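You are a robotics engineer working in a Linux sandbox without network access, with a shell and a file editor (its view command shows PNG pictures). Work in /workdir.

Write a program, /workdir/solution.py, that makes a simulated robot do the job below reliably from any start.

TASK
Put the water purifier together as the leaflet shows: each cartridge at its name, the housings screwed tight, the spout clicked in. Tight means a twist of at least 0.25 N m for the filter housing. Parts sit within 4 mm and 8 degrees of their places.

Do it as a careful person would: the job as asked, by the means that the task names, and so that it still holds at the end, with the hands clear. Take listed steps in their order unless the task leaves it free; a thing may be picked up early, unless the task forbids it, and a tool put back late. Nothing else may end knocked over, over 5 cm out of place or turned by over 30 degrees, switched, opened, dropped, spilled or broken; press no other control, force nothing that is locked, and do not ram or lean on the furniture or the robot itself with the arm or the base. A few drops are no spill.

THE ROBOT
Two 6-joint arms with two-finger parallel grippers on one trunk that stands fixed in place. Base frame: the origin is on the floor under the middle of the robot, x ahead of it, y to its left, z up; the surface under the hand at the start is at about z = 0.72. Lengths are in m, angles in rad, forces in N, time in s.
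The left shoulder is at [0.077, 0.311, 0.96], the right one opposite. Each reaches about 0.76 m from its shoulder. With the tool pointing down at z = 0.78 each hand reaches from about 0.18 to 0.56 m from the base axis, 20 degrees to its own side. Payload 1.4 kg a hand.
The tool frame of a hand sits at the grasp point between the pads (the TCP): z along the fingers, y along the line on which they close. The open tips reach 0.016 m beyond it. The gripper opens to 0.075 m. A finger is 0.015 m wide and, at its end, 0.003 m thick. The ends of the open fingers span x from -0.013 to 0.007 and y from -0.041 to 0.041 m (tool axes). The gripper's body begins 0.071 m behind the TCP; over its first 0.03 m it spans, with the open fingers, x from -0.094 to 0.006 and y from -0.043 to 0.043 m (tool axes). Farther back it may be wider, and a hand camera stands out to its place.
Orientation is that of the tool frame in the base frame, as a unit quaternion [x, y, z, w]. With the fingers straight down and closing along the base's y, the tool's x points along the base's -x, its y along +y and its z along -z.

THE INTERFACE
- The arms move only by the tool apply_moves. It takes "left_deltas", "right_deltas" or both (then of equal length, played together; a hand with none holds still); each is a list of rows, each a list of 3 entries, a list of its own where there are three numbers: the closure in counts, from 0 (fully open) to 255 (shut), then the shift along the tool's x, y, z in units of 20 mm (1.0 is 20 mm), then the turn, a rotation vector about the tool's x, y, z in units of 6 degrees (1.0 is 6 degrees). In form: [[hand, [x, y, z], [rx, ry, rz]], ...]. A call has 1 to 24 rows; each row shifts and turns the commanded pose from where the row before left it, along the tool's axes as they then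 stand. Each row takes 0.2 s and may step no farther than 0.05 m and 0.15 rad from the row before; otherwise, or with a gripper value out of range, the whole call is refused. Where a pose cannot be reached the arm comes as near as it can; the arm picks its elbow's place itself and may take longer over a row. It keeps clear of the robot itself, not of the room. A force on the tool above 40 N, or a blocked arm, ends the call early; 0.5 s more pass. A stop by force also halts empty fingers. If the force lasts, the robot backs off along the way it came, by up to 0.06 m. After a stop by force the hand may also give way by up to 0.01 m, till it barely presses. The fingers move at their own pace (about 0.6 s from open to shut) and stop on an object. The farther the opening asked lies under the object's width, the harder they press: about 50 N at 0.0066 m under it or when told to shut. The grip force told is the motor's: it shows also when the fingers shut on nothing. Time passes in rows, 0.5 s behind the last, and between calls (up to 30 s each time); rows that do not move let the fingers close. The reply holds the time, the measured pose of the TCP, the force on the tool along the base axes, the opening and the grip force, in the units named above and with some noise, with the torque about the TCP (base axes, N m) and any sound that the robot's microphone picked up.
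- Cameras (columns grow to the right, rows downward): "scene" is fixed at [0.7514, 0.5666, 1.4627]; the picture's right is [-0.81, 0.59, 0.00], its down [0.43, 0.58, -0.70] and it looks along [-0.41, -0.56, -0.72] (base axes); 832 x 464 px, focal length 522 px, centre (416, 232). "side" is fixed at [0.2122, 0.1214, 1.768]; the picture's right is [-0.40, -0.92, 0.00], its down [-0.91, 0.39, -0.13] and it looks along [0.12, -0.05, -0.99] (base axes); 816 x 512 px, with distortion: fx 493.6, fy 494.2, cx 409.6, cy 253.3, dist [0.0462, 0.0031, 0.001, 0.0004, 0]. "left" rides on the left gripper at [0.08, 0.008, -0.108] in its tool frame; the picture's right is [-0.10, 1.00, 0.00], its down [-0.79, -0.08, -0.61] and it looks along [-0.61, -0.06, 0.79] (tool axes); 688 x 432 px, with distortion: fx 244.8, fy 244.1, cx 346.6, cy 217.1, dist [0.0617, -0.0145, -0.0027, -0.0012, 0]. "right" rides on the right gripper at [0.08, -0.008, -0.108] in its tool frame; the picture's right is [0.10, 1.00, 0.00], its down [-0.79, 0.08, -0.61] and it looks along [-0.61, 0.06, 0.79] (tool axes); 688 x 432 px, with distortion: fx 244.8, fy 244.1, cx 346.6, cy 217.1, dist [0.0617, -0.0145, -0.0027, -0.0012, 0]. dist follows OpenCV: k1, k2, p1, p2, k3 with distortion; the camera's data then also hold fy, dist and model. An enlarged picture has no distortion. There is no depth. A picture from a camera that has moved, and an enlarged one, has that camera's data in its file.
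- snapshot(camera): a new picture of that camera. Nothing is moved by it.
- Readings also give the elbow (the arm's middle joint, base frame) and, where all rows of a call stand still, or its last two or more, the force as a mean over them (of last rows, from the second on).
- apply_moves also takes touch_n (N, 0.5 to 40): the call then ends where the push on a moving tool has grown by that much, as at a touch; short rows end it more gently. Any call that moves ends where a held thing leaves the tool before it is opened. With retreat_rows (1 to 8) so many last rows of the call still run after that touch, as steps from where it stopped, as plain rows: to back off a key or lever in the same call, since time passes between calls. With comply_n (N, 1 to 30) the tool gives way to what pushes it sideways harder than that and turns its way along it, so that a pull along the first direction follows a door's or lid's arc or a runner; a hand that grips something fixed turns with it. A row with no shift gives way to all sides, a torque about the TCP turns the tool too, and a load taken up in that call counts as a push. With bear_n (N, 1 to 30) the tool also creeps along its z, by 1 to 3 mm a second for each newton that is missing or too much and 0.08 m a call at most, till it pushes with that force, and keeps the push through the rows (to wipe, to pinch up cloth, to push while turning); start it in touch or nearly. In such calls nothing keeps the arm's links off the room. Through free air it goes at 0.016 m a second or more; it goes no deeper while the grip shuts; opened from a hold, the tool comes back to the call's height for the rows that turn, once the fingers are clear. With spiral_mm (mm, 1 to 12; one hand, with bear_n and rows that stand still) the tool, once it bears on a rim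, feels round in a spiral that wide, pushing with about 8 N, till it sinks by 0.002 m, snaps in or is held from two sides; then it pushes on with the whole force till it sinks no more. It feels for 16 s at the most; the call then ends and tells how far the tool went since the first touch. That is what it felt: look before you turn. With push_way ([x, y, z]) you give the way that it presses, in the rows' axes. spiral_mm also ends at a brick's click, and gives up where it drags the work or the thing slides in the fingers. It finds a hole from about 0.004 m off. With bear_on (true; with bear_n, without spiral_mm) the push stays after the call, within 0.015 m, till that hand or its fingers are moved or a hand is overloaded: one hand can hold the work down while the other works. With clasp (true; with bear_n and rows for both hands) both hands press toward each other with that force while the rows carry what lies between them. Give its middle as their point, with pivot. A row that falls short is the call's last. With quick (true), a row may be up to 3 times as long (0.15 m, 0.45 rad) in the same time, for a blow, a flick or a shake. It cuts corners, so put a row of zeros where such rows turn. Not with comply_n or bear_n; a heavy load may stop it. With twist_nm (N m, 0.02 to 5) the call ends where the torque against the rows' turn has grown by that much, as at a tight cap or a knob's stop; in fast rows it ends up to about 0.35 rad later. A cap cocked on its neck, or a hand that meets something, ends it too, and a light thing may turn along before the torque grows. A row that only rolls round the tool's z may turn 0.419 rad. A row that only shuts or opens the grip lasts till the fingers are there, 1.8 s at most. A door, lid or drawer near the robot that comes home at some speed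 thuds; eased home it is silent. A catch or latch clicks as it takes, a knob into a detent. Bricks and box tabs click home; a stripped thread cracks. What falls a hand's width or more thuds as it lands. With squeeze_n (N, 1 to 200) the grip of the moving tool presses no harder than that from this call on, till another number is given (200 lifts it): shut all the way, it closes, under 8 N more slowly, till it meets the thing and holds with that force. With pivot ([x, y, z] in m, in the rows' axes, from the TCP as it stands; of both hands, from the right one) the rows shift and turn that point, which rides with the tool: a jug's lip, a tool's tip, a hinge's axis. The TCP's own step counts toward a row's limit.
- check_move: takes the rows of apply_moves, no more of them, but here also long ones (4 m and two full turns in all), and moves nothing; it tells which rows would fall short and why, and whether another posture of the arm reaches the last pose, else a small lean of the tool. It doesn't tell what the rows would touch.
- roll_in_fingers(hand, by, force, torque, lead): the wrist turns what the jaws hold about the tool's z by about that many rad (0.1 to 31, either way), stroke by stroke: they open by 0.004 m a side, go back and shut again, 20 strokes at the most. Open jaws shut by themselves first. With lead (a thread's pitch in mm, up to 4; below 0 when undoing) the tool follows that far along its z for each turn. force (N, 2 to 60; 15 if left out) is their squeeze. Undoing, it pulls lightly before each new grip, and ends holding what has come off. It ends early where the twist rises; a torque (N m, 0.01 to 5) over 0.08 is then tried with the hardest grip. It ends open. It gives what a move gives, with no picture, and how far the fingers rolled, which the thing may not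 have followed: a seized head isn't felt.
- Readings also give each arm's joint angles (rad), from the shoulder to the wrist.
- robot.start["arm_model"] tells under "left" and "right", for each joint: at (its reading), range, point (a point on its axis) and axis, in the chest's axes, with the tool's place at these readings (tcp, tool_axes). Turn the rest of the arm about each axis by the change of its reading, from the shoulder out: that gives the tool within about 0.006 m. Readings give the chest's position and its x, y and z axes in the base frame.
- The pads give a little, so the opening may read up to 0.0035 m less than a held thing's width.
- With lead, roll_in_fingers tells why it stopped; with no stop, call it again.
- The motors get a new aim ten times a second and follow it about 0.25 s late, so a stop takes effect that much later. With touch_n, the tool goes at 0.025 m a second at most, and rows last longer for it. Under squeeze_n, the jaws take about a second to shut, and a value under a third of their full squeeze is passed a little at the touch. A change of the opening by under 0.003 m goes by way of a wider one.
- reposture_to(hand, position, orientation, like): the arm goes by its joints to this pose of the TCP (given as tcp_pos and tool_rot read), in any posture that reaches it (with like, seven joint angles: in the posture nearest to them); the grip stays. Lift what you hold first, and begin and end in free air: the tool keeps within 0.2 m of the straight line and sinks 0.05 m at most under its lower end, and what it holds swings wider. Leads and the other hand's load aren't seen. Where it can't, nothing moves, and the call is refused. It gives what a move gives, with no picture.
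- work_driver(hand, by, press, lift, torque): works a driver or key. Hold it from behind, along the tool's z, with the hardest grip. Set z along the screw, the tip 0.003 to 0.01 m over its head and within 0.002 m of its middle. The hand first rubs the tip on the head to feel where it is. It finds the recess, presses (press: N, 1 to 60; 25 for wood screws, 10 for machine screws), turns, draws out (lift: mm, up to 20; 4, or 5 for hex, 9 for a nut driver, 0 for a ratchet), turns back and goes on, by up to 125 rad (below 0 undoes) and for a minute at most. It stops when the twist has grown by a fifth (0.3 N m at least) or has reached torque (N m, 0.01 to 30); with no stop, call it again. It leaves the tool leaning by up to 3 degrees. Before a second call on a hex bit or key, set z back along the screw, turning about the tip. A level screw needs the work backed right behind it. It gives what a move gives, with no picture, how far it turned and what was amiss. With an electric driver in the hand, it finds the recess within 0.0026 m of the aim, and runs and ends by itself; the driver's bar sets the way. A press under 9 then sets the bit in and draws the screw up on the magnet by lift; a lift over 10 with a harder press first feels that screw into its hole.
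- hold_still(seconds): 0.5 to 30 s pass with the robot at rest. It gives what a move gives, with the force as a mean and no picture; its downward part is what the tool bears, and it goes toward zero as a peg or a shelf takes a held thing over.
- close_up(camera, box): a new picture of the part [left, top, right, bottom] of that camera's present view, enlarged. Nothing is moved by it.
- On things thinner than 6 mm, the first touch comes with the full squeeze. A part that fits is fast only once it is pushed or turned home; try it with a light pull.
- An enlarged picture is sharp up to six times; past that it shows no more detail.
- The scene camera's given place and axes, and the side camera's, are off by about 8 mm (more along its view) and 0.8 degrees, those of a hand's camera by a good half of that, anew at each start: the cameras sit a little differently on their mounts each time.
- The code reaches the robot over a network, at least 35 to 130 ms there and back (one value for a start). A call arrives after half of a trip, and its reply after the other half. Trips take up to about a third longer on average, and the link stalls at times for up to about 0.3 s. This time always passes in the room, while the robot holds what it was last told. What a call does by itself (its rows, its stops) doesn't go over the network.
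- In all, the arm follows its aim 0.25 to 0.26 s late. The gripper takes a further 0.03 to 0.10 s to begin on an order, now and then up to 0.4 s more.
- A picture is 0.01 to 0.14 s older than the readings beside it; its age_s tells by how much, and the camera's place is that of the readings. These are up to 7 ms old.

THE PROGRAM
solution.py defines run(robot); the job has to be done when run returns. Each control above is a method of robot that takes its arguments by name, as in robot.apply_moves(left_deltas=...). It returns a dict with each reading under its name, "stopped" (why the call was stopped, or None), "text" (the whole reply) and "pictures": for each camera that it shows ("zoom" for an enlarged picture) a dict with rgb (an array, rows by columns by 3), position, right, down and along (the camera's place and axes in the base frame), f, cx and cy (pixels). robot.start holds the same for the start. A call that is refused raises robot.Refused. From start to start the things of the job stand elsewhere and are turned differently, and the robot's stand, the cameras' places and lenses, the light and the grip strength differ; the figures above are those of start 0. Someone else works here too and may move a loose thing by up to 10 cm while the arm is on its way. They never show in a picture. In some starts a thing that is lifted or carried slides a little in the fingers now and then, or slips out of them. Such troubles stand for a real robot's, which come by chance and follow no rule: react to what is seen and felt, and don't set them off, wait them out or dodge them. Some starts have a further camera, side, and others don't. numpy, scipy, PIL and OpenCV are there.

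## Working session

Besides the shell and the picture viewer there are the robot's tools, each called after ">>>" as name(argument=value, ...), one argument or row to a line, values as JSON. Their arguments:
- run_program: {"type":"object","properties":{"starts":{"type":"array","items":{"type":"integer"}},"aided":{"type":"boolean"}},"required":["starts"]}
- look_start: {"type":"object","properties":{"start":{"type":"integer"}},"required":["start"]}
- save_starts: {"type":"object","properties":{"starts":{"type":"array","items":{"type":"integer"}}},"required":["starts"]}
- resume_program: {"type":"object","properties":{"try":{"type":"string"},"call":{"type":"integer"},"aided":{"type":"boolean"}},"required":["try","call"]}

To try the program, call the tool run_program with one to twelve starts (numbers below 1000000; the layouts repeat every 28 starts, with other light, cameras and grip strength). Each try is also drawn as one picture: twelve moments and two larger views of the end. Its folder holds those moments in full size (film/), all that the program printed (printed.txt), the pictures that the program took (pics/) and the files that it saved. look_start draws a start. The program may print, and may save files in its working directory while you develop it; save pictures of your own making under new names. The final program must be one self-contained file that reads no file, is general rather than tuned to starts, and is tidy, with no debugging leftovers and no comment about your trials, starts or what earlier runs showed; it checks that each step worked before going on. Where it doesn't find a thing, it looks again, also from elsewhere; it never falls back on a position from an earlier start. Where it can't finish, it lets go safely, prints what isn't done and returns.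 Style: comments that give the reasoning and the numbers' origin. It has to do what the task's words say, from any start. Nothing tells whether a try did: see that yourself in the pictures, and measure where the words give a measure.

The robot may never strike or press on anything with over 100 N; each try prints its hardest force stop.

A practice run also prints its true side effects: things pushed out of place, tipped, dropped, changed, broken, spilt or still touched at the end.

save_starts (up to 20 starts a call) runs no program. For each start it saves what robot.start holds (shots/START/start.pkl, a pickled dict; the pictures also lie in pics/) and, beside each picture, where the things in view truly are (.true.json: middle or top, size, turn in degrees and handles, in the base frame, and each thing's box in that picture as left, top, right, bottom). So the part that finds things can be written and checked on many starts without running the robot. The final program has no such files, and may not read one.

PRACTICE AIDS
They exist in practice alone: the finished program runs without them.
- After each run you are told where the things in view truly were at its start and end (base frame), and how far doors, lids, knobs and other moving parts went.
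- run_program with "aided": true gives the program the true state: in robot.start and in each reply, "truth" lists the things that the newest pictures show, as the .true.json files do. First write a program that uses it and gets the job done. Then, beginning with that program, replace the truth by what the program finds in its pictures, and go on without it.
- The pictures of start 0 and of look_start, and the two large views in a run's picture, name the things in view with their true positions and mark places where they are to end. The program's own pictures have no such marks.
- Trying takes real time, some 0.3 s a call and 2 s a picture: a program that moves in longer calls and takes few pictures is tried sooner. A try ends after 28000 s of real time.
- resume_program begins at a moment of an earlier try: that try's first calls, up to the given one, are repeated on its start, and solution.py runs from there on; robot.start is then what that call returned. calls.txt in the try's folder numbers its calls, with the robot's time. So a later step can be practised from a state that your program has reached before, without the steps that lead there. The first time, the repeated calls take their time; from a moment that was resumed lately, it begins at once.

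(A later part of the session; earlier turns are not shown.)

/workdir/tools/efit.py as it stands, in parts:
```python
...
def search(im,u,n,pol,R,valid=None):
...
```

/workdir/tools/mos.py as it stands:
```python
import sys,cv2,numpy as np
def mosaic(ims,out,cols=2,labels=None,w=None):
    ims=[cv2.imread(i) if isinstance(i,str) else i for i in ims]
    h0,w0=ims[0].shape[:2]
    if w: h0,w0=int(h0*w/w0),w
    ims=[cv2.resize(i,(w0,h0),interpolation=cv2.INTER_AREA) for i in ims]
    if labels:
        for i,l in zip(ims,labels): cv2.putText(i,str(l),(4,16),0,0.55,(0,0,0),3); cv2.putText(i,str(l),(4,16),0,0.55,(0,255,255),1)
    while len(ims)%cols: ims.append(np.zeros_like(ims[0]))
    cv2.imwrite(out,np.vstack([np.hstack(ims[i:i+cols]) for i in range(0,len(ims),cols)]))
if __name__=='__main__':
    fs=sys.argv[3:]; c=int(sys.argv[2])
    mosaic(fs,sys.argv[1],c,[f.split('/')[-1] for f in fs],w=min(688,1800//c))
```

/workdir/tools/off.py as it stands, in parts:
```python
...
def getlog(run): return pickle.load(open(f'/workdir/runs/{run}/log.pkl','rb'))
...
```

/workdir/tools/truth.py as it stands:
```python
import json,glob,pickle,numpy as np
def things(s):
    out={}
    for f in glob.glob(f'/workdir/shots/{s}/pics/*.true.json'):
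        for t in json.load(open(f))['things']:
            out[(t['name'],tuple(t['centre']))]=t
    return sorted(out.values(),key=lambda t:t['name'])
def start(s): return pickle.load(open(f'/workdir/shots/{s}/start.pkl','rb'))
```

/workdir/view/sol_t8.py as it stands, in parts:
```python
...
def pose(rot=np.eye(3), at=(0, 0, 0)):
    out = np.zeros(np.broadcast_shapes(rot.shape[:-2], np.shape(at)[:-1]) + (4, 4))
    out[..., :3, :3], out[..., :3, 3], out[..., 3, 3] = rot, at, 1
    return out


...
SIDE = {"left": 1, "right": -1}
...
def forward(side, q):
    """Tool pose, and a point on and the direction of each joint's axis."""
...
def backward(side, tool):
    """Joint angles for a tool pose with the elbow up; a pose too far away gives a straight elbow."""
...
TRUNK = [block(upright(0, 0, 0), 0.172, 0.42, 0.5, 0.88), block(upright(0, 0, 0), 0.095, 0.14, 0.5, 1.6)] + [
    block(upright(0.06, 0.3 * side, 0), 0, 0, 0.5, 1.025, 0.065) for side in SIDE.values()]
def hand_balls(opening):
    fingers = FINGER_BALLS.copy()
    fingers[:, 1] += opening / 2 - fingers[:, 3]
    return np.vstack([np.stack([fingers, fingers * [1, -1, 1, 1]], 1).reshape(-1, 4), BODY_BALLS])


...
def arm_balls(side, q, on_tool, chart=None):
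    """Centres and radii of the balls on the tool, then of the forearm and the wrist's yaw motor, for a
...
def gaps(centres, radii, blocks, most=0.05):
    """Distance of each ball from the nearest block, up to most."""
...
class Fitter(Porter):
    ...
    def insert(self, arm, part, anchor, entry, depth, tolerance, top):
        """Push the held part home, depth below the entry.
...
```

```bash
cd /workdir; export OMP_NUM_THREADS=1; cat > /tmp/t9.py <<'E'
import sys; sys.path.insert(0,'/workdir/tools')
from off import *
from scipy.spatial.transform import Rotation as R
import re
for run in sorted(os.listdir('runs')):
    if not run.startswith(('031','030','029')): continue
    try: L=getlog(run)
    except Exception: continue
    aim={}; worst=(1,0)
    for l in L:
        if not l or 'res' not in l: continue
        if l['name']=='start':
            for h in SIDE: aim[h]=forward(SIDE[h],np.delete(l['res'][h+'_joint angles'],2))[0]
        if l['name']=='reposture_to': a=l['args']; aim[a['hand']]=pose(R.from_quat(a['orientation']).as_matrix(),a['position'])
        if l['name']=='apply_moves':
            t=l['res']['text']; m=re.search(r"row (\d+): the arm would meet (.*?); short by ([\d.]+)",t)
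            for h in SIDE:
                P=[]
                for c,s,r in l['args'].get(h+'_deltas',[]):
                    aim[h]=aim[h]@pose(R.from_rotvec(np.radians(6)*np.array(r)).as_matrix(),np.array(s)*.02); P.append(aim[h])
                if not P: continue
                g=gaps(*arm_balls(SIDE[h],backward(SIDE[h],np.array(P)),hand_balls(l['res'][h+'_opening'])),TRUNK)
                if m and h+' hand out' in t:
                    k=int(m[1])-1; print(run,l['n'],m[2],m[3],'gap',(g[max(0,k-2):k+1].min(1)*1e3).round(),'ball',g[k].argmin(),(P[k][:3,3]*1e3).round())
                elif not l['res']['stopped'] and g.min()<worst[0]: worst=(g.min(),l['n'],g.min(0).argmin())
    if worst[0]<0.008: print('   ',run,'least accepted',worst)
E
python3 /tmp/t9.py
```

```text
    030_start0 least accepted (np.float64(0.003681573909995954), 302, np.int64(15))
    030_start1 least accepted (np.float64(-0.014543393821584302), 1103, np.int64(27))
    030_start10 least accepted (np.float64(-0.007260064940247508), 785, np.int64(29))
    030_start11 least accepted (np.float64(-0.0056861211134295805), 375, np.int64(24))
    030_start2 least accepted (np.float64(-0.005181176714602255), 756, np.int64(29))
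    030_start3 least accepted (np.float64(0.007677211258983692), 990, np.int64(27))
    030_start7 least accepted (np.float64(-0.006769972127906594), 217, np.int64(29))
    031_start28 least accepted (np.float64(0.0029465404516975033), 276, np.int64(15))
    031_start29 least accepted (np.float64(-0.008866588946074484), 571, np.int64(27))
    031_start30 least accepted (np.float64(0.0029788769512981775), 710, np.int64(29))
    031_start31 least accepted (np.float64(0.0012840492686889762), 525, np.int64(24))
    031_start32 least accepted (np.float64(-0.005741265277577352), 318, np.int64(24))
    031_start34 least accepted (np.float64(0.007900035876913996), 531, np.int64(13))
    031_start38 least accepted (np.float64(0.001414443688573623), 346, np.int64(24))
031_start39 238 the robot's body 0.004 gap [-1. -3. -5.] ball 15 [204. 115. 754.]
    031_start39 least accepted (np.float64(-0.00531678806330485), 314, np.int64(24))
031_start41 262 the robot's body 0.004 gap [ 2. -0. -2.] ball 14 [212. 104. 745.]
031_start41 339 the robot's body 0.022 gap [28. -4. -4.] ball 0 [179.  -1. 830.]
031_start41 363 the robot's body 0.031 gap [8. 1. 0.] ball 0 [190.  14. 840.]
031_start41 388 the robot's body 0.012 gap [45.  9.  9.] ball 1 [202. -10. 860.]
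031_start41 444 the robot's body 0.016 gap [27.  7.  6.] ball 1 [196. -12. 862.]
    031_start41 least accepted (np.float64(-0.011054486720793276), 333, np.int64(24))
```

```bash
cd /workdir; wc src/*.py; cat src/00_head.py src/10_arm.py
```

```text
   122    489   3566 src/00_head.py
   289   1820  13780 src/10_arm.py
   388   2571  19936 src/20_shapes.py
   200   1468  11640 src/30_view.py
   166   1009   8818 src/40_map.py
   178   1306  10311 src/50_find.py
   100    721   5395 src/60_room.py
    98    923   6298 src/70_parts.py
   179   1158   9708 src/80_eyes.py
   104    662   5614 src/82_hands.py
   208   1455  12069 src/84_survey.py
   158   1237   9460 src/86_plan.py
   191   1136   9802 src/87_carry.py
   234   1553  12787 src/88_fit.py
   134    754   6631 src/89_turn.py
    89    384   4052 src/90_job.py
  2838  18646 149867 total
"""Put the water purifier together: seal rings, cartridges, end plugs, housings, spout."""
import collections
import contextlib
import copy
import functools
import heapq
import itertools
import math

import cv2
import numpy as np

X, Y, Z = np.eye(3)
TABLE = 0.72


class Trouble(Exception):
    """A step did not work out; the text says which."""


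# ---------------------------------------------------------------- geometry
# A pose is a 4 x 4 matrix; most helpers also take stacks of them. Lengths are in m, angles in rad.

def turn(vector):
    return cv2.Rodrigues(np.asarray(vector, float))[0]


def turn_vector(rot):
    sine = np.array([rot[2, 1] - rot[1, 2], rot[0, 2] - rot[2, 0], rot[1, 0] - rot[0, 1]]) / 2
    size, cosine = length(sine), (rot[0, 0] + rot[1, 1] + rot[2, 2] - 1) / 2
    if size < 1e-6:
        return sine if cosine > 0 else cv2.Rodrigues(np.array(rot[:3, :3]))[0].ravel()
    return sine * math.atan2(size, cosine) / size


def about(axis, angle):
    first, second = (axis + 1) % 3, (axis + 2) % 3
    rot = np.zeros(np.shape(angle) + (3, 3))
    rot[..., axis, axis] = 1
    rot[..., first, first] = rot[..., second, second] = np.cos(angle)
    rot[..., second, first] = np.sin(angle)
    rot[..., first, second] = -rot[..., second, first]
    return rot


about_x, about_y, about_z = (functools.partial(about, axis) for axis in range(3))


def pose(rot=np.eye(3), at=(0, 0, 0)):
    out = np.zeros(np.broadcast_shapes(rot.shape[:-2], np.shape(at)[:-1]) + (4, 4))
    out[..., :3, :3], out[..., :3, 3], out[..., 3, 3] = rot, at, 1
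    return out


def upright(x, y, z, yaw=0.0):
    return pose(about_z(yaw), [x, y, z])


def inverse(frame):
    rot = frame[..., :3, :3].swapaxes(-1, -2)
    return pose(rot, -(rot @ frame[..., :3, 3:])[..., 0])


def carry(frame, points):
    points, shift = np.asarray(points, float), frame[..., :3, 3]
    if frame.ndim > 2 and points.ndim > 1:
        shift = shift[..., None, :]
    return points @ frame[..., :3, :3].swapaxes(-1, -2) + shift


def shifted(frame, by):
    return pose(frame[..., :3, :3], frame[..., :3, 3] + by)


def about_axis(point, frame, angles):
    """The frame turned about the upright line through a point."""
    return pose(at=point) @ pose(about_z(angles)) @ shifted(frame, -point)


def nudged(frame, step):
    """The frame turned about its own origin by step[:3] and shifted by step[3:]."""
    return pose(turn(step[:3]) @ frame[:3, :3], frame[:3, 3] + step[3:])


def difference(a, b):
    """The step that takes b to a."""
    return np.concatenate([turn_vector(a[:3, :3] @ b[:3, :3].T), a[:3, 3] - b[:3, 3]])


def length(vector):
    return math.sqrt(vector @ vector)


def unit(vectors):
    vectors = np.asarray(vectors, float)
    return vectors / (np.linalg.norm(vectors, axis=-1, keepdims=True) + 1e-12)


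def cross(a, b):
    """Cross product along the last axis; much faster than numpy's on small arrays."""
    return a[..., [1, 2, 0]] * b[..., [2, 0, 1]] - a[..., [2, 0, 1]] * b[..., [1, 2, 0]]


def heading(vector):
    return math.atan2(vector[1], vector[0])


def wrapped(angle):
    return (angle + math.pi) % (2 * math.pi) - math.pi


def swing(start, end):
    """The smallest rotation that takes one unit vector to another."""
    axis = cross(start, end)
    return turn(unit(axis) * math.atan2(length(axis), start @ end))


def hand_axes(yaw, tilt=0.0):
    """Fingers down, then tilted towards the heading yaw; the camera is on the side behind them."""
    return about_z(yaw) @ about_y(np.negative(tilt)) @ np.diag([-1.0, 1.0, -1.0])


# ---------------------------------------------------------------- the arms
# Link lengths and joint ranges are those of robot.start["arm_model"]. The joints are: swing,
# shoulder, elbow, wrist pitch, wrist yaw, roll (the third of the seven readings is a dummy).

SIDE = {"left": 1, "right": -1}
LOW = np.array([-2.583, -1.536, 0.035, -1.536, 0.035, -2.059])
HIGH = np.array([3.019, 2.059, 3.054, 1.536, 3.107, 2.059])
UPPER_ARM, FOREARM, WRIST_LINK = 0.264, np.array([0.245, 0, 0.06]), 0.074
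WRIST_TO_TCP = np.array([0.044, 0, 0.1663])
TOOL_AT_REST = about_y(math.pi / 2)
# A joint acts as a spring (N m/rad, from its lag under a known load) with dry friction: it comes
# to rest about this far (rad) behind its aim, and farther for each N m that it bears.
STIFFNESS = np.array([80.0, 80, 80, 10, 10, 10])
FRICTION_LAG = np.array([0.006, 0.0075, 0.0065, 0.017, 0.016, 0.014])
LOAD_LAG = np.array([0, 0.0023, 0.0023, 0.008, 0, 0])
FULL_OPENING = 0.075


def shoulder(side):
    return np.array([0.06, 0.3 * side, 0.96])


def forward(side, q):
    """Tool pose, and a point on and the direction of each joint's axis."""
    q = np.moveaxis(q, -1, 0)
    swung, pitch = about_z(-side * q[0]), q[1] + q[2] - math.pi / 2
    top = shoulder(side) + 0.02 * swung[..., 0]
    elbow = top + (swung @ about_y(q[1]))[..., 2] * UPPER_ARM
    cuff = elbow + swung @ about_y(pitch) @ FOREARM
    bent = swung @ about_y(pitch + q[3])
    wrist = cuff + WRIST_LINK * bent[..., 0]
    turned = bent @ about_z(side * (q[4] - math.pi / 2))
    rot = turned @ about_x(-side * q[5]) @ TOOL_AT_REST
    across = swung[..., 1]
    return (pose(rot, wrist + rot @ WRIST_TO_TCP),
            np.stack([top - 0.02 * swung[..., 0], top, elbow, cuff, wrist, wrist], -2),
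            np.stack([-side * swung[..., 2], across, across, across, side * bent[..., 2], -side * turned[..., 0]], -2))


def backward(side, tool):
    """Joint angles for a tool pose with the elbow up; a pose too far away gives a straight elbow."""
    x, y, z = np.moveaxis(carry(tool, -WRIST_TO_TCP) - shoulder(side), -1, 0)
    swung = np.arctan2(y, x)
    local = about_z(-swung) @ tool[..., :3, :3] @ TOOL_AT_REST.T
    yaw = np.arcsin(np.clip(local[..., 1, 0], -1, 1))
    pitch, roll = np.arctan2(-local[..., 2, 0], local[..., 0, 0]), np.arctan2(-local[..., 1, 2], local[..., 1, 1])
    out, up = np.hypot(x, y) - 0.02 - WRIST_LINK * np.cos(pitch), z + WRIST_LINK * np.sin(pitch)
    fore = length(FOREARM)
    bend = np.arccos(np.clip((out * out + up * up - UPPER_ARM ** 2 - fore ** 2) / (2 * UPPER_ARM * fore), -1, 1))
    lift = np.arctan2(out, up) - np.arctan2(fore * np.sin(bend), UPPER_ARM + fore * np.cos(bend))
    elbow = bend + math.atan2(FOREARM[2], FOREARM[0])
    return np.stack([-side * swung, lift, elbow, pitch - lift - elbow + math.pi / 2,
                     math.pi / 2 + side * yaw, -side * roll], -1)


def jacobian(side, q, point=None):
    """Turn (rows 0 to 2) and shift (rows 3 to 5) of a point on the tool for each joint."""
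    tool, origins, axes = forward(side, q)
    point = tool[:3, 3] if point is None else point
    return np.vstack([axes.T, cross(axes, point - origins).T])


def gravity_torque(side, q):
    """From rough link masses (kg); what is fitted to it makes up for their error."""
    tool, origins, axes = forward(side, q)
    centres = np.concatenate([(origins[..., 1:5, :] + origins[..., 2:6, :]) / 2, carry(tool, [[-0.04, 0, -0.11]])], -2)
    masses = np.array([1.2, 1.0, 0.45, 0.4, 0.6]) * (np.arange(1, 6) >= np.arange(6)[:, None])
    levers = masses @ centres - masses.sum(1)[:, None] * origins
    return (cross(levers, -9.81 * Z) * axes).sum(-1)


def leeway(q):
    """Distance (rad) to the nearest joint limit; a nearly straight elbow counts as one."""
    return np.minimum(np.minimum(q - LOW, HIGH - q).min(-1), q[..., 2] - 0.45)


class Arm:
    """Moves one arm by joint angles, leading each joint by its friction lag."""

    def __init__(self, link, name):
        self.link, self.name, self.side = link, name, SIDE[name]
        self.closure = 0
        self.aim = self.q
        self.lag_up, self.lag_down = FRICTION_LAG.copy(), -FRICTION_LAG
        self.pulse_boost = np.zeros((2, 6))
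        link.arms.append(self)

    def reading(self, what):
        return self.link.readings[self.name + "_" + what]

    @property
    def opening(self):
        return self.reading("opening")

    @property
    def q(self):
        """The joint readings have three decimals, the TCP four: refine the one by the other."""
        q = np.delete(self.reading("joint angles"), 2)
        shift = jacobian(self.side, q)[3:]
        error = self.reading("tcp_pos") - forward(self.side, q)[0][:3, 3]
        return q + shift.T @ np.linalg.solve(shift @ shift.T + 0.03 * np.eye(3), error)

    def slack(self):
        """Offset of the aim at which friction holds a joint equally well both ways."""
        return (self.lag_up + self.lag_down) / 2

    def load_lag(self, q):
        return LOAD_LAG * np.abs(gravity_torque(self.side, q))

    def friction(self, q):
        """How far the aim must lie from that offset for the joints to slide."""
        return (self.lag_up - self.lag_down) / 2 + self.load_lag(q)

    def rows(self, aims):
        rows, here = [], forward(self.side, self.aim)[0]
        for aim in aims:
            there = forward(self.side, aim)[0]
            step = inverse(here) @ there
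            rows.append([self.closure, (step[:3, 3] / 0.02).tolist(), (turn_vector(step) / math.radians(6)).tolist()])
            here = there
        return rows

    def stride(self, a, b):
        step = difference(forward(self.side, a)[0], forward(self.side, b)[0])
        return length(step[3:]), length(step[:3])

    def lead(self, path, pace, force=None):
        """Aims, one a row, that take the joints along the path and make the tool exert the force."""
        here = self.q
        dense = []
        for a, b in zip([here] + list(path), path):
            far, turned = self.stride(a, b)
            count = max(1, math.ceil(max(far / pace, turned / min(0.12, 5 * pace), np.abs(b - a).max() / 0.2)))
            dense += [a + (b - a) * (k + 1) / count for k in range(count)]
        if pace > 0.01:
            # Ease out, so that inertia does not carry the joints past their usual lag.
            before = dense[-2] if len(dense) > 1 else here
            dense[-1:] = [before + (dense[-1] - before) * share for share in (0.55, 0.85, 1)]
        way = np.clip((self.aim - here - self.slack()) / self.friction(here), -0.5, 0.5)
        aims, last = [], self.aim
        for k, q in enumerate(dense):
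            ahead = dense[min(k + 3, len(dense) - 1)] - (dense[k - 1] if k else here)
            way = np.where(np.abs(ahead) > 0.0015, np.sign(ahead), way)
            aim = q + self.slack() + way * self.friction(q)
            if force is not None:
                aim = aim + jacobian(self.side, q)[3:].T @ force / STIFFNESS
            aims += self.ramp(last, aim)
            last = aims[-1]
        return aims

    def ramp(self, start, aim):
        """Aims from start to aim that keep within the 0.05 m and 0.15 rad of a row."""
        aim = np.clip(aim, LOW + 0.005, HIGH - 0.005)
        for count in itertools.count(1):
            aims = [start + (aim - start) * (k + 1) / count for k in range(count)]
            if all(far < 0.049 and turned < 0.147 for far, turned in map(self.stride, [start] + aims, aims)):
                return aims

    def follow(self, path, pace=0.036, force=None, rest=2, **options):
        """Go through a list of joint vectors, at most pace (m) a row."""
        start = self.q
        aims = self.lead(path, pace, force)
        self.link.play({self: aims + aims[-1:] * rest}, **options)
        if force is None and rest:
            self.learn_lag(path[-1] - (path[-2] if len(path) > 1 else start))

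    def learn_lag(self, last_step):
        """Friction differs between arms, so follow the lag of joints that have just slid."""
        q = self.q
        for known, way in ((self.lag_up, 1), (self.lag_down, -1)):
            lag = self.aim - q - way * self.load_lag(q)
            slid = (way * last_step > 0.02) & (np.abs(lag - known) < 0.012)
            known[slid] += 0.3 * (lag - known)[slid]

    def settle(self, goal, point, way, tolerance, tries):
        """Bring a point in the tool frame onto the line along way on which the joints goal have it.

        Under a steady aim a joint breaks loose with a jump of 5 to 10 mrad, some mm at the tool. A
        pulse of one row moves it by as little as 1 mrad and leaves no tension behind. The wrist
        answers pulses most evenly and the elbow least, so as few joints as will do are moved.
        """
        along, goal, extra = np.outer(way, way), goal.copy(), np.zeros(6)
        for _ in range(tries):
            q = self.q
            effect = jacobian(self.side, q, carry(forward(self.side, q)[0], point))

            def near(step):
                turned, error = np.split(effect @ (goal - q - step), 2)
                return length(turned) < 0.035 and abs(error @ way) < 0.002 and length(error - along @ error) < tolerance

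            if near(0):
                return
            steps = []
            for joints, wanted in (([3, 4], np.eye(3) - along), ([1, 3, 4], np.eye(3))):
                levers, step = wanted @ effect[3:, joints], np.zeros(6)
                step[joints] = np.linalg.solve(levers.T @ levers + 0.001 * np.eye(len(joints)), levers.T @ effect[3:] @ (goal - q))
                steps.append(step)
            step = next(filter(near, steps), np.where(np.abs(goal - q) > 0.003, goal - q, 0))
            step[np.abs(step) < min(0.001, np.abs(step).max() / 2)] = 0
            if np.abs(step).max() > 0.02:
                self.follow([q + step + extra * (step != 0)])
                extra = np.clip(extra + 0.6 * (q + step - self.q) * (np.abs(step) > 0.01), -0.02, 0.02)
            else:
                self.pulse(np.clip(step, -0.01, 0.01))
                if not step[0]:
                    # The swing joint's motor drifts within its backlash while the arm stays.
                    goal[0] += self.q[0] - q[0]

    def fall(self, point):
        """The way that a point in the tool frame goes for each rad that the shoulder alone sinks."""
        return jacobian(self.side, self.q, carry(forward(self.side, self.q)[0], point))[3:, 1]

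    def dip(self, angle):
        """Let the shoulder alone sink."""
        q = self.q
        rest, push = q + self.slack(), np.eye(6)[1] * self.friction(q)
        self.link.play({self: [rest + push + np.eye(6)[1] * angle * share for share in (0.3, 0.6, 0.8, 1, 1, 1)]})

    def pulse(self, step):
        q, way = self.q, np.sign(step)
        half, which = self.friction(q), ((way > 0).astype(int), np.arange(6))
        size = half * (1.55 + self.pulse_boost[which]) + 1.7 * np.abs(step)
        rest = q + self.slack()
        self.link.play({self: [rest + way * size, rest + 0.5 * step]}, quick=True)
        short = (np.abs(step) - way * (self.q - q)) * np.abs(way)
        self.pulse_boost[which] = np.clip(self.pulse_boost[which] + np.clip(short / half, -0.25, 0.25), -0.4, 1.0)

    def relax(self):
        """Take the tension out of the joints without moving them."""
        self.link.play({self: self.ramp(self.aim, self.q + self.slack())})

    def ask_opening(self, opening):
        """The fingers go to this opening during the next move."""
        self.closure = int(round(255 * (1 - min(opening, FULL_OPENING) / FULL_OPENING)))

    def set_opening(self, opening, squeeze=200):
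        self.ask_opening(opening)
        self.link.play({self: [self.aim] * 2}, squeeze_n=squeeze)

    def resync(self):
        """Rows are relative, so the aim drifts, and a stop resets it; reposture_to sets it absolutely."""
        q = self.q
        tool = forward(self.side, q)[0]
        vector = turn_vector(tool)
        angle = length(vector)
        with contextlib.suppress(Trouble):
            self.link.call("reposture_to", hand=self.name, position=tool[:3, 3].tolist(),
                           orientation=[*(unit(vector) * math.sin(angle / 2)), math.cos(angle / 2)],
                           like=np.insert(q, 2, 0).tolist())
            self.aim = q


class Stopped(Trouble):
    """A move ended before its last row."""


class Link:
    """The connection to the robot and its newest readings."""

    def __init__(self, robot):
        self.robot, self.readings, self.heard, self.arms = robot, robot.start, "", []

    def call(self, name, **arguments):
        try:
            reply = getattr(self.robot, name)(**arguments)
        except self.robot.Refused as refusal:
            raise Trouble(f"the robot refused {name}: {refusal}") from refusal
        if "time_s" in reply:
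            self.readings = reply
        self.heard += str(reply.get("heard") or "")
        return reply

    def play(self, aims, **options):
        """Play a list of aims for one arm or for both."""
        count = max(map(len, aims.values()))
        aims = {arm: own + own[-1:] * (count - len(own)) for arm, own in aims.items()}
        for first in range(0, count, 24):
            part = {arm: own[first:first + 24] for arm, own in aims.items()}
            reply = self.call("apply_moves", **{arm.name + "_deltas": arm.rows(own) for arm, own in part.items()},
                              **options)
            for arm, own in part.items():
                arm.aim = own[-1]
            if reply["stopped"] or "out of reach" in reply["text"]:
                for arm in self.arms:
                    arm.aim = arm.q
                    arm.resync()
                raise Stopped(reply["stopped"] or "a pose was out of reach")
```

```bash
cd /workdir; cat src/60_room.py src/70_parts.py
```

```text
# ---------------------------------------------------------------- keeping clear
# The arm and what it holds are balls (x, y, z, radius); the room is made of blocks.

# y is how far a finger's outer face lies from its pad.
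FINGER_BALLS = np.array([[0.002, 0.003, 0.0115, 0.0042], [-0.002, 0.004, 0.004, 0.008], [-0.005, 0.007, -0.008, 0.011],
                         [-0.006, 0.014, -0.026, 0.012], [-0.025, 0.012, -0.026, 0.012], [-0.008, 0.028, -0.05, 0.016],
                         [-0.035, 0.028, -0.05, 0.016], [-0.066, 0.03, -0.064, 0.022]])
BODY_BALLS = np.array([[x, y * way, z, radius] for way in (-1, 1) for x, y, z, radius in (
    (-0.018, 0.022, -0.09, 0.026), (-0.07, 0.022, -0.09, 0.026), (-0.044, 0.032, -0.112, 0.034))]
    + [[-0.044, 0, -0.166, 0.038], [0.04, 0, -0.125, 0.022], [0.083, 0, -0.113, 0.024]])
WHOLE_HAND = np.array([[-0.02, 0, -0.03, 0.065], [-0.005, 0, -0.11, 0.1]])

# The robot's own platform, column and shoulders, with the margin at which check_move objects.
TRUNK = [block(upright(0, 0, 0), 0.172, 0.42, 0.5, 0.88), block(upright(0, 0, 0), 0.095, 0.14, 0.5, 1.6)] + [
    block(upright(0.06, 0.3 * side, 0), 0, 0, 0.5, 1.025, 0.065) for side in SIDE.values()]


def hand_balls(opening):
    fingers = FINGER_BALLS.copy()
    fingers[:, 1] += opening / 2 - fingers[:, 3]
    return np.vstack([np.stack([fingers, fingers * [1, -1, 1, 1]], 1).reshape(-1, 4), BODY_BALLS])


def moved_balls(frame, balls):
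    return np.column_stack([carry(frame, balls[:, :3]), balls[:, 3]])


def arm_balls(side, q, on_tool, chart=None):
    """Centres and radii of the balls on the tool, then of the forearm and the wrist's yaw motor, for a
    stack of joint readings: where the chart has them, or else where the motors say."""
    tool, origins, axes = forward(side, q + chart.errors[side][OFFSETS] if chart else q)
    elbow, cuff, wrist = origins[..., 2:3, :], origins[..., 3:4, :], origins[..., 4:5, :]
    links = np.concatenate([cuff + np.linspace(0, 0.8, 5)[:, None] * (elbow - cuff),
                            wrist + 0.063 * side * axes[..., 4:5, :]], -2)
    if chart:
        tool, links = chart.tool(side, q), carry(chart.mount(side), links)
    return np.concatenate([carry(tool, on_tool[:, :3]), links], -2), np.append(on_tool[:, 3], [0.04] * 6)


def gaps(centres, radii, blocks, most=0.05):
    """Distance of each ball from the nearest block, up to most."""
    points = centres.reshape(-1, 3)
    least = np.full(len(points), most + np.max(radii))
    low, high = points.min(0) - least[0], points.max(0) + least[0]
    for frame, (half_x, half_y, bottom, top, radius) in blocks:
        middle = carry(frame, Z * (bottom + top) / 2)
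        extent = np.abs(frame[:3, :3]) @ [half_x + radius, half_y + radius, (top - bottom) / 2]
        if (middle + extent > low).all() and (middle - extent < high).all():
            x, y, z = np.abs((points - middle) @ frame[:3, :3]).T
            out = np.hypot(np.maximum(x - half_x, 0), np.maximum(y - half_y, 0)) - radius
            over = z - (top - bottom) / 2
            apart = np.where((out > 0) & (over > 0), np.hypot(out, over), np.maximum(out, over))
            least = np.minimum(least, apart)
    return np.minimum(least.reshape(centres.shape[:-1]) - radii, most)


def find_way(clearance, start, goal, margin=0.022):
    """Joint vectors that lead from start to goal with the margin kept, except close to both ends.

    Searches a random road map, and checks a road only when it lies on the shortest way.
    """
    levers = np.array([0.4, 0.4, 0.35, 0.25, 0.2, 0.08])
    ends = np.array([start, goal])
    at_ends = clearance(ends) - 0.003

    def clear(q):
        away = np.linalg.norm((q[:, None] - ends) * levers, axis=2)
        return clearance(q) > np.minimum(margin, (at_ends + 0.15 * away).min(1))

    def passable(a, b):
        return clear(np.linspace(a, b, 3 + int(length((b - a) * levers) / 0.015))).all()

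    if passable(start, goal):
        return [goal]
    dice = np.random.default_rng(0)
    for count, scatter in ((120, 0.2), (300, 0.4)):
        share = np.clip(dice.uniform(-0.4, 1.4, (count, 1)), 0, 1)
        # Leaning the shoulder back raises the hand, which is where the room is.
        nodes = start + share * (goal - start) + dice.normal(0, scatter, (count, 6)) - [0, 0.2, 0, 0, 0, 0]
        nodes = np.clip(nodes, LOW + 0.08, HIGH - 0.08)
        nodes = np.vstack([ends, nodes[clear(nodes)]])
        apart = np.linalg.norm((nodes[:, None] - nodes) * levers, axis=2)
        queue, reached = [(apart[0, k] + apart[k, 1], apart[0, k], k, [0]) for k in range(2, len(nodes))], {0}
        heapq.heapify(queue)
        for _ in range(8 * count):
            if not queue:
                break
            _, gone, node, before = heapq.heappop(queue)
            if node in reached or not passable(nodes[before[-1]], nodes[node]):
                continue
            if passable(nodes[node], goal):
                return list(nodes[before[1:] + [node, 1]])
            reached.add(node)
            for k in np.argsort(apart[node] + apart[1] + 9 * np.isin(np.arange(len(nodes)), [1, *reached]))[:25]:
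                # Each further corner counts as 5 cm of way.
                further = gone + apart[node, k] + 0.05
                heapq.heappush(queue, (further + apart[k, 1], further, k, before + [node]))
    raise Trouble("no clear way for the arm")


# ---------------------------------------------------------------- the parts and how they are held

# Heights of the fitted parts' feet over the table, from fits to pictures. A housing comes to rest
# on the start of its thread and goes down 7 mm in three turns.
RING_SEAT, CARTRIDGE_SEAT, PLUG_SEAT, SPOUT_SEAT = 0.03, 0.031, 0.1195, 0.032
THREAD_START, HOUSING_SEAT = 0.042, 0.035
TIP_CORNERS = np.array([[0.006, 0, 0.0155], [-0.0023, 0, 0.0156], [-0.0122, 0, 0.0069]])
SPINS = pose(about_z(np.radians(np.arange(0, 360, 10))))


class Grip:
    """Holds are poses of the tool in the part's frame: a height on its axis that lies at the point
    pad between the fingers, and a lean about the line on which they close.

    A lean of 10 to 25 degrees lets the camera see the foot of the part best. Leaning the other
    way, or so far that the place under the foot leaves the picture, a hold cannot fit the part.
    """

    def __init__(self, width, squeeze, stand_off, places, leans, spins=(0,), by_tips=False):
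        self.width, self.squeeze, self.stand_off, self.pad = width, squeeze, stand_off, places[0][1]
        holds, leaning, costs = [], [], []
        for (height, pad, cost), lean, spin in itertools.product(places, np.radians(leans), np.radians(spins)):
            rot = hand_axes(spin, lean)
            lowest = ((TIP_CORNERS - pad) @ rot[2]).min() if by_tips else 0
            hold = pose(rot, Z * (height - lowest) - rot @ pad)
            # The gripper's body begins 0.071 m behind the TCP.
            if by_tips or carry(inverse(hold), circle(width / 2, 0, 1)[0])[:, 2].min() > -0.062:
                holds.append(hold)
                leaning.append(lean)
                costs.append(cost)
        self.holds, self.leans, self.costs = np.array(holds), np.array(leaning), np.array(costs)
        # The camera sits at x = 0.08, z = -0.108 in the tool frame and sees slopes x / z of up to 0.04.
        under = carry(inverse(self.holds), circle(max(width / 2, 0.02), -0.02, 1)[0])
        slopes = ((under[..., 0] - 0.08) / (under[..., 2] + 0.108)).max(1)
        costs = 2 * np.maximum(0.15 - self.leans, 0) + 2.5 * np.maximum(self.leans - 0.42, 0) + 8 * np.maximum(slopes + 0.03, 0)
        self.fitting_costs = np.where((self.leans >= 0) & (self.leans < 1.1) & (slopes < 0.04), costs, np.inf)


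LEANS = [-135, -120, -105, -90, -75, -60, -45, -30, -15, 0, 10, 20, 30, 40, 50, 60, 75, 90, 105, 120, 135]
# Points between the pads, in the middle of their width, from deep in the hand to near the tips.
DEEP, MIDDLE, SHALLOW, TIP = np.array([[-0.004, 0, -0.001], [-0.003, 0, 0.004], [0, 0, 0.009], [0.001, 0, 0.012]])
RING_GRIP = Grip(0.055, 45, 0.03, [(-0.001, TIP, 0), (0.0015, TIP, 0.5)], [0, 10, 20, 30, 40], by_tips=True)
PLUG_GRIP = Grip(0.015, 20, 0.035, [(0.0185, SHALLOW, 0)], LEANS[5:-5], by_tips=True)
CARTRIDGE_GRIP = Grip(0.0346, 25, 0.055, [(0.07, MIDDLE, 0), (0.05, MIDDLE, 0.1), (0.05, SHALLOW, 0.4)], LEANS[1:-1])
HOUSING_GRIP = Grip(0.0512, 45, 0.065, [(0.108, DEEP, 0), (0.075, DEEP, 0.15), (0.066, SHALLOW, 0.4)], LEANS)
SPOUT_GRIP = Grip(0.008, 50, 0.075, [(0.152, DEEP, 0)], [0, 10, 20, 25, 30, 40, 50], [-90, 90])
# From the arch's side, the spout's own tail hides its foot unless the hand leans by 20 degrees or better more.
SPOUT_GRIP.fitting_costs += np.select([SPOUT_GRIP.holds[:, 1, 0] > 0, SPOUT_GRIP.leans > 0.4, SPOUT_GRIP.leans > 0.3], [0, 0.2, 0.8], np.inf)


class Part:
    """A part lies about (mark), has been fitted (seat, a pose on the base), or is in a hand (holder,
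    hold): it came from origin, the pads took it in the pose grasp, and it was last seen at in_hand.

    tilts are those of its axis (degrees) at which it can rest, floors the heights it may rest on.
    """

    def __init__(self, name, shape, grip=None, colour=None, tilts=(0,), floors=(TABLE + 0.004,)):
        self.name, self.shape, self.grip, self.colour, self.tilts, self.floors = name, shape, grip, colour, tilts, floors
        self.mark = self.holder = self.hold = self.in_hand = self.grasp = self.origin = self.seat = None
        self.turns, self.trim, self.tight = 0.0, 0.0, False

    def carried_balls(self):
        """In the tool frame. A housing is heavy and smooth, so it gets room to slide down in the fingers."""
        balls = self.shape.balls()
        return moved_balls(self.in_hand, np.vstack([balls, balls[0] - [0, 0, 0.03, 0]]) if self.shape is HOUSING else balls)

    def stances(self, yaws):
        """Its poses at rest around the origin, with this many headings of a tilted axis."""
        return [self.shape.stance(math.radians(tilt), yaw, floor) for tilt in self.tilts for floor in self.floors
                for yaw in np.arange(yaws if tilt % 180 else 1) * 2 * math.pi / yaws]

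    def rivals(self, at):
        """The poses that colour alone cannot tell from this one."""
        middle = carry(at, self.shape.middle)
        if isinstance(self.shape, Spout):
            return list(about_axis(at[:3, 3], at, np.radians(np.arange(0, 360, 15))))
        if self.shape is PLUG:
            return [shifted(stance, middle * [1, 1, 0]) for stance in self.stances(12)]
        if self.shape is RING and middle[2] > TABLE + 0.024:
            # On a neck it may be wedged (by up to 8 degrees) or hang from the rim (16).
            return [upright(*middle[:2], TABLE + BASE.top)] + [
                shifted(RING.stance(tilt, yaw, TABLE + BASE.top), middle * [1, 1, 0])
                for tilt in np.radians([8, 16]) for yaw in np.arange(8) * math.pi / 4]
        if abs(at[2, 2]) > 0.5:
            return [at]
        turns = np.add.outer([0, math.pi] if self.shape is HOUSING else [0], [-0.13, 0, 0.13]).ravel()
        return list(about_axis(middle, at, turns))


def ease(q, gap):
    """Cost of a posture from its room to the joint limits and to other things (m), a bent wrist, and
    an arm that is stretched out or across the chest, where it is hard to move by a millimetre."""
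    room = leeway(q)
    costs = (0.03 / np.maximum(room - 0.04, 1e-3) + 0.004 / (np.abs(gap) + 0.002)
             + 0.25 * (q[..., 4] - math.pi / 2) ** 2 + 0.03 * q[..., 5] ** 2
             + 10 * np.maximum(1.1 - q[..., 2], 0) ** 3 + 3 * np.maximum(q[..., 0] - 0.9, 0) ** 2)
    return np.where((room > 0.07) & (gap > 0), costs, np.inf)
```

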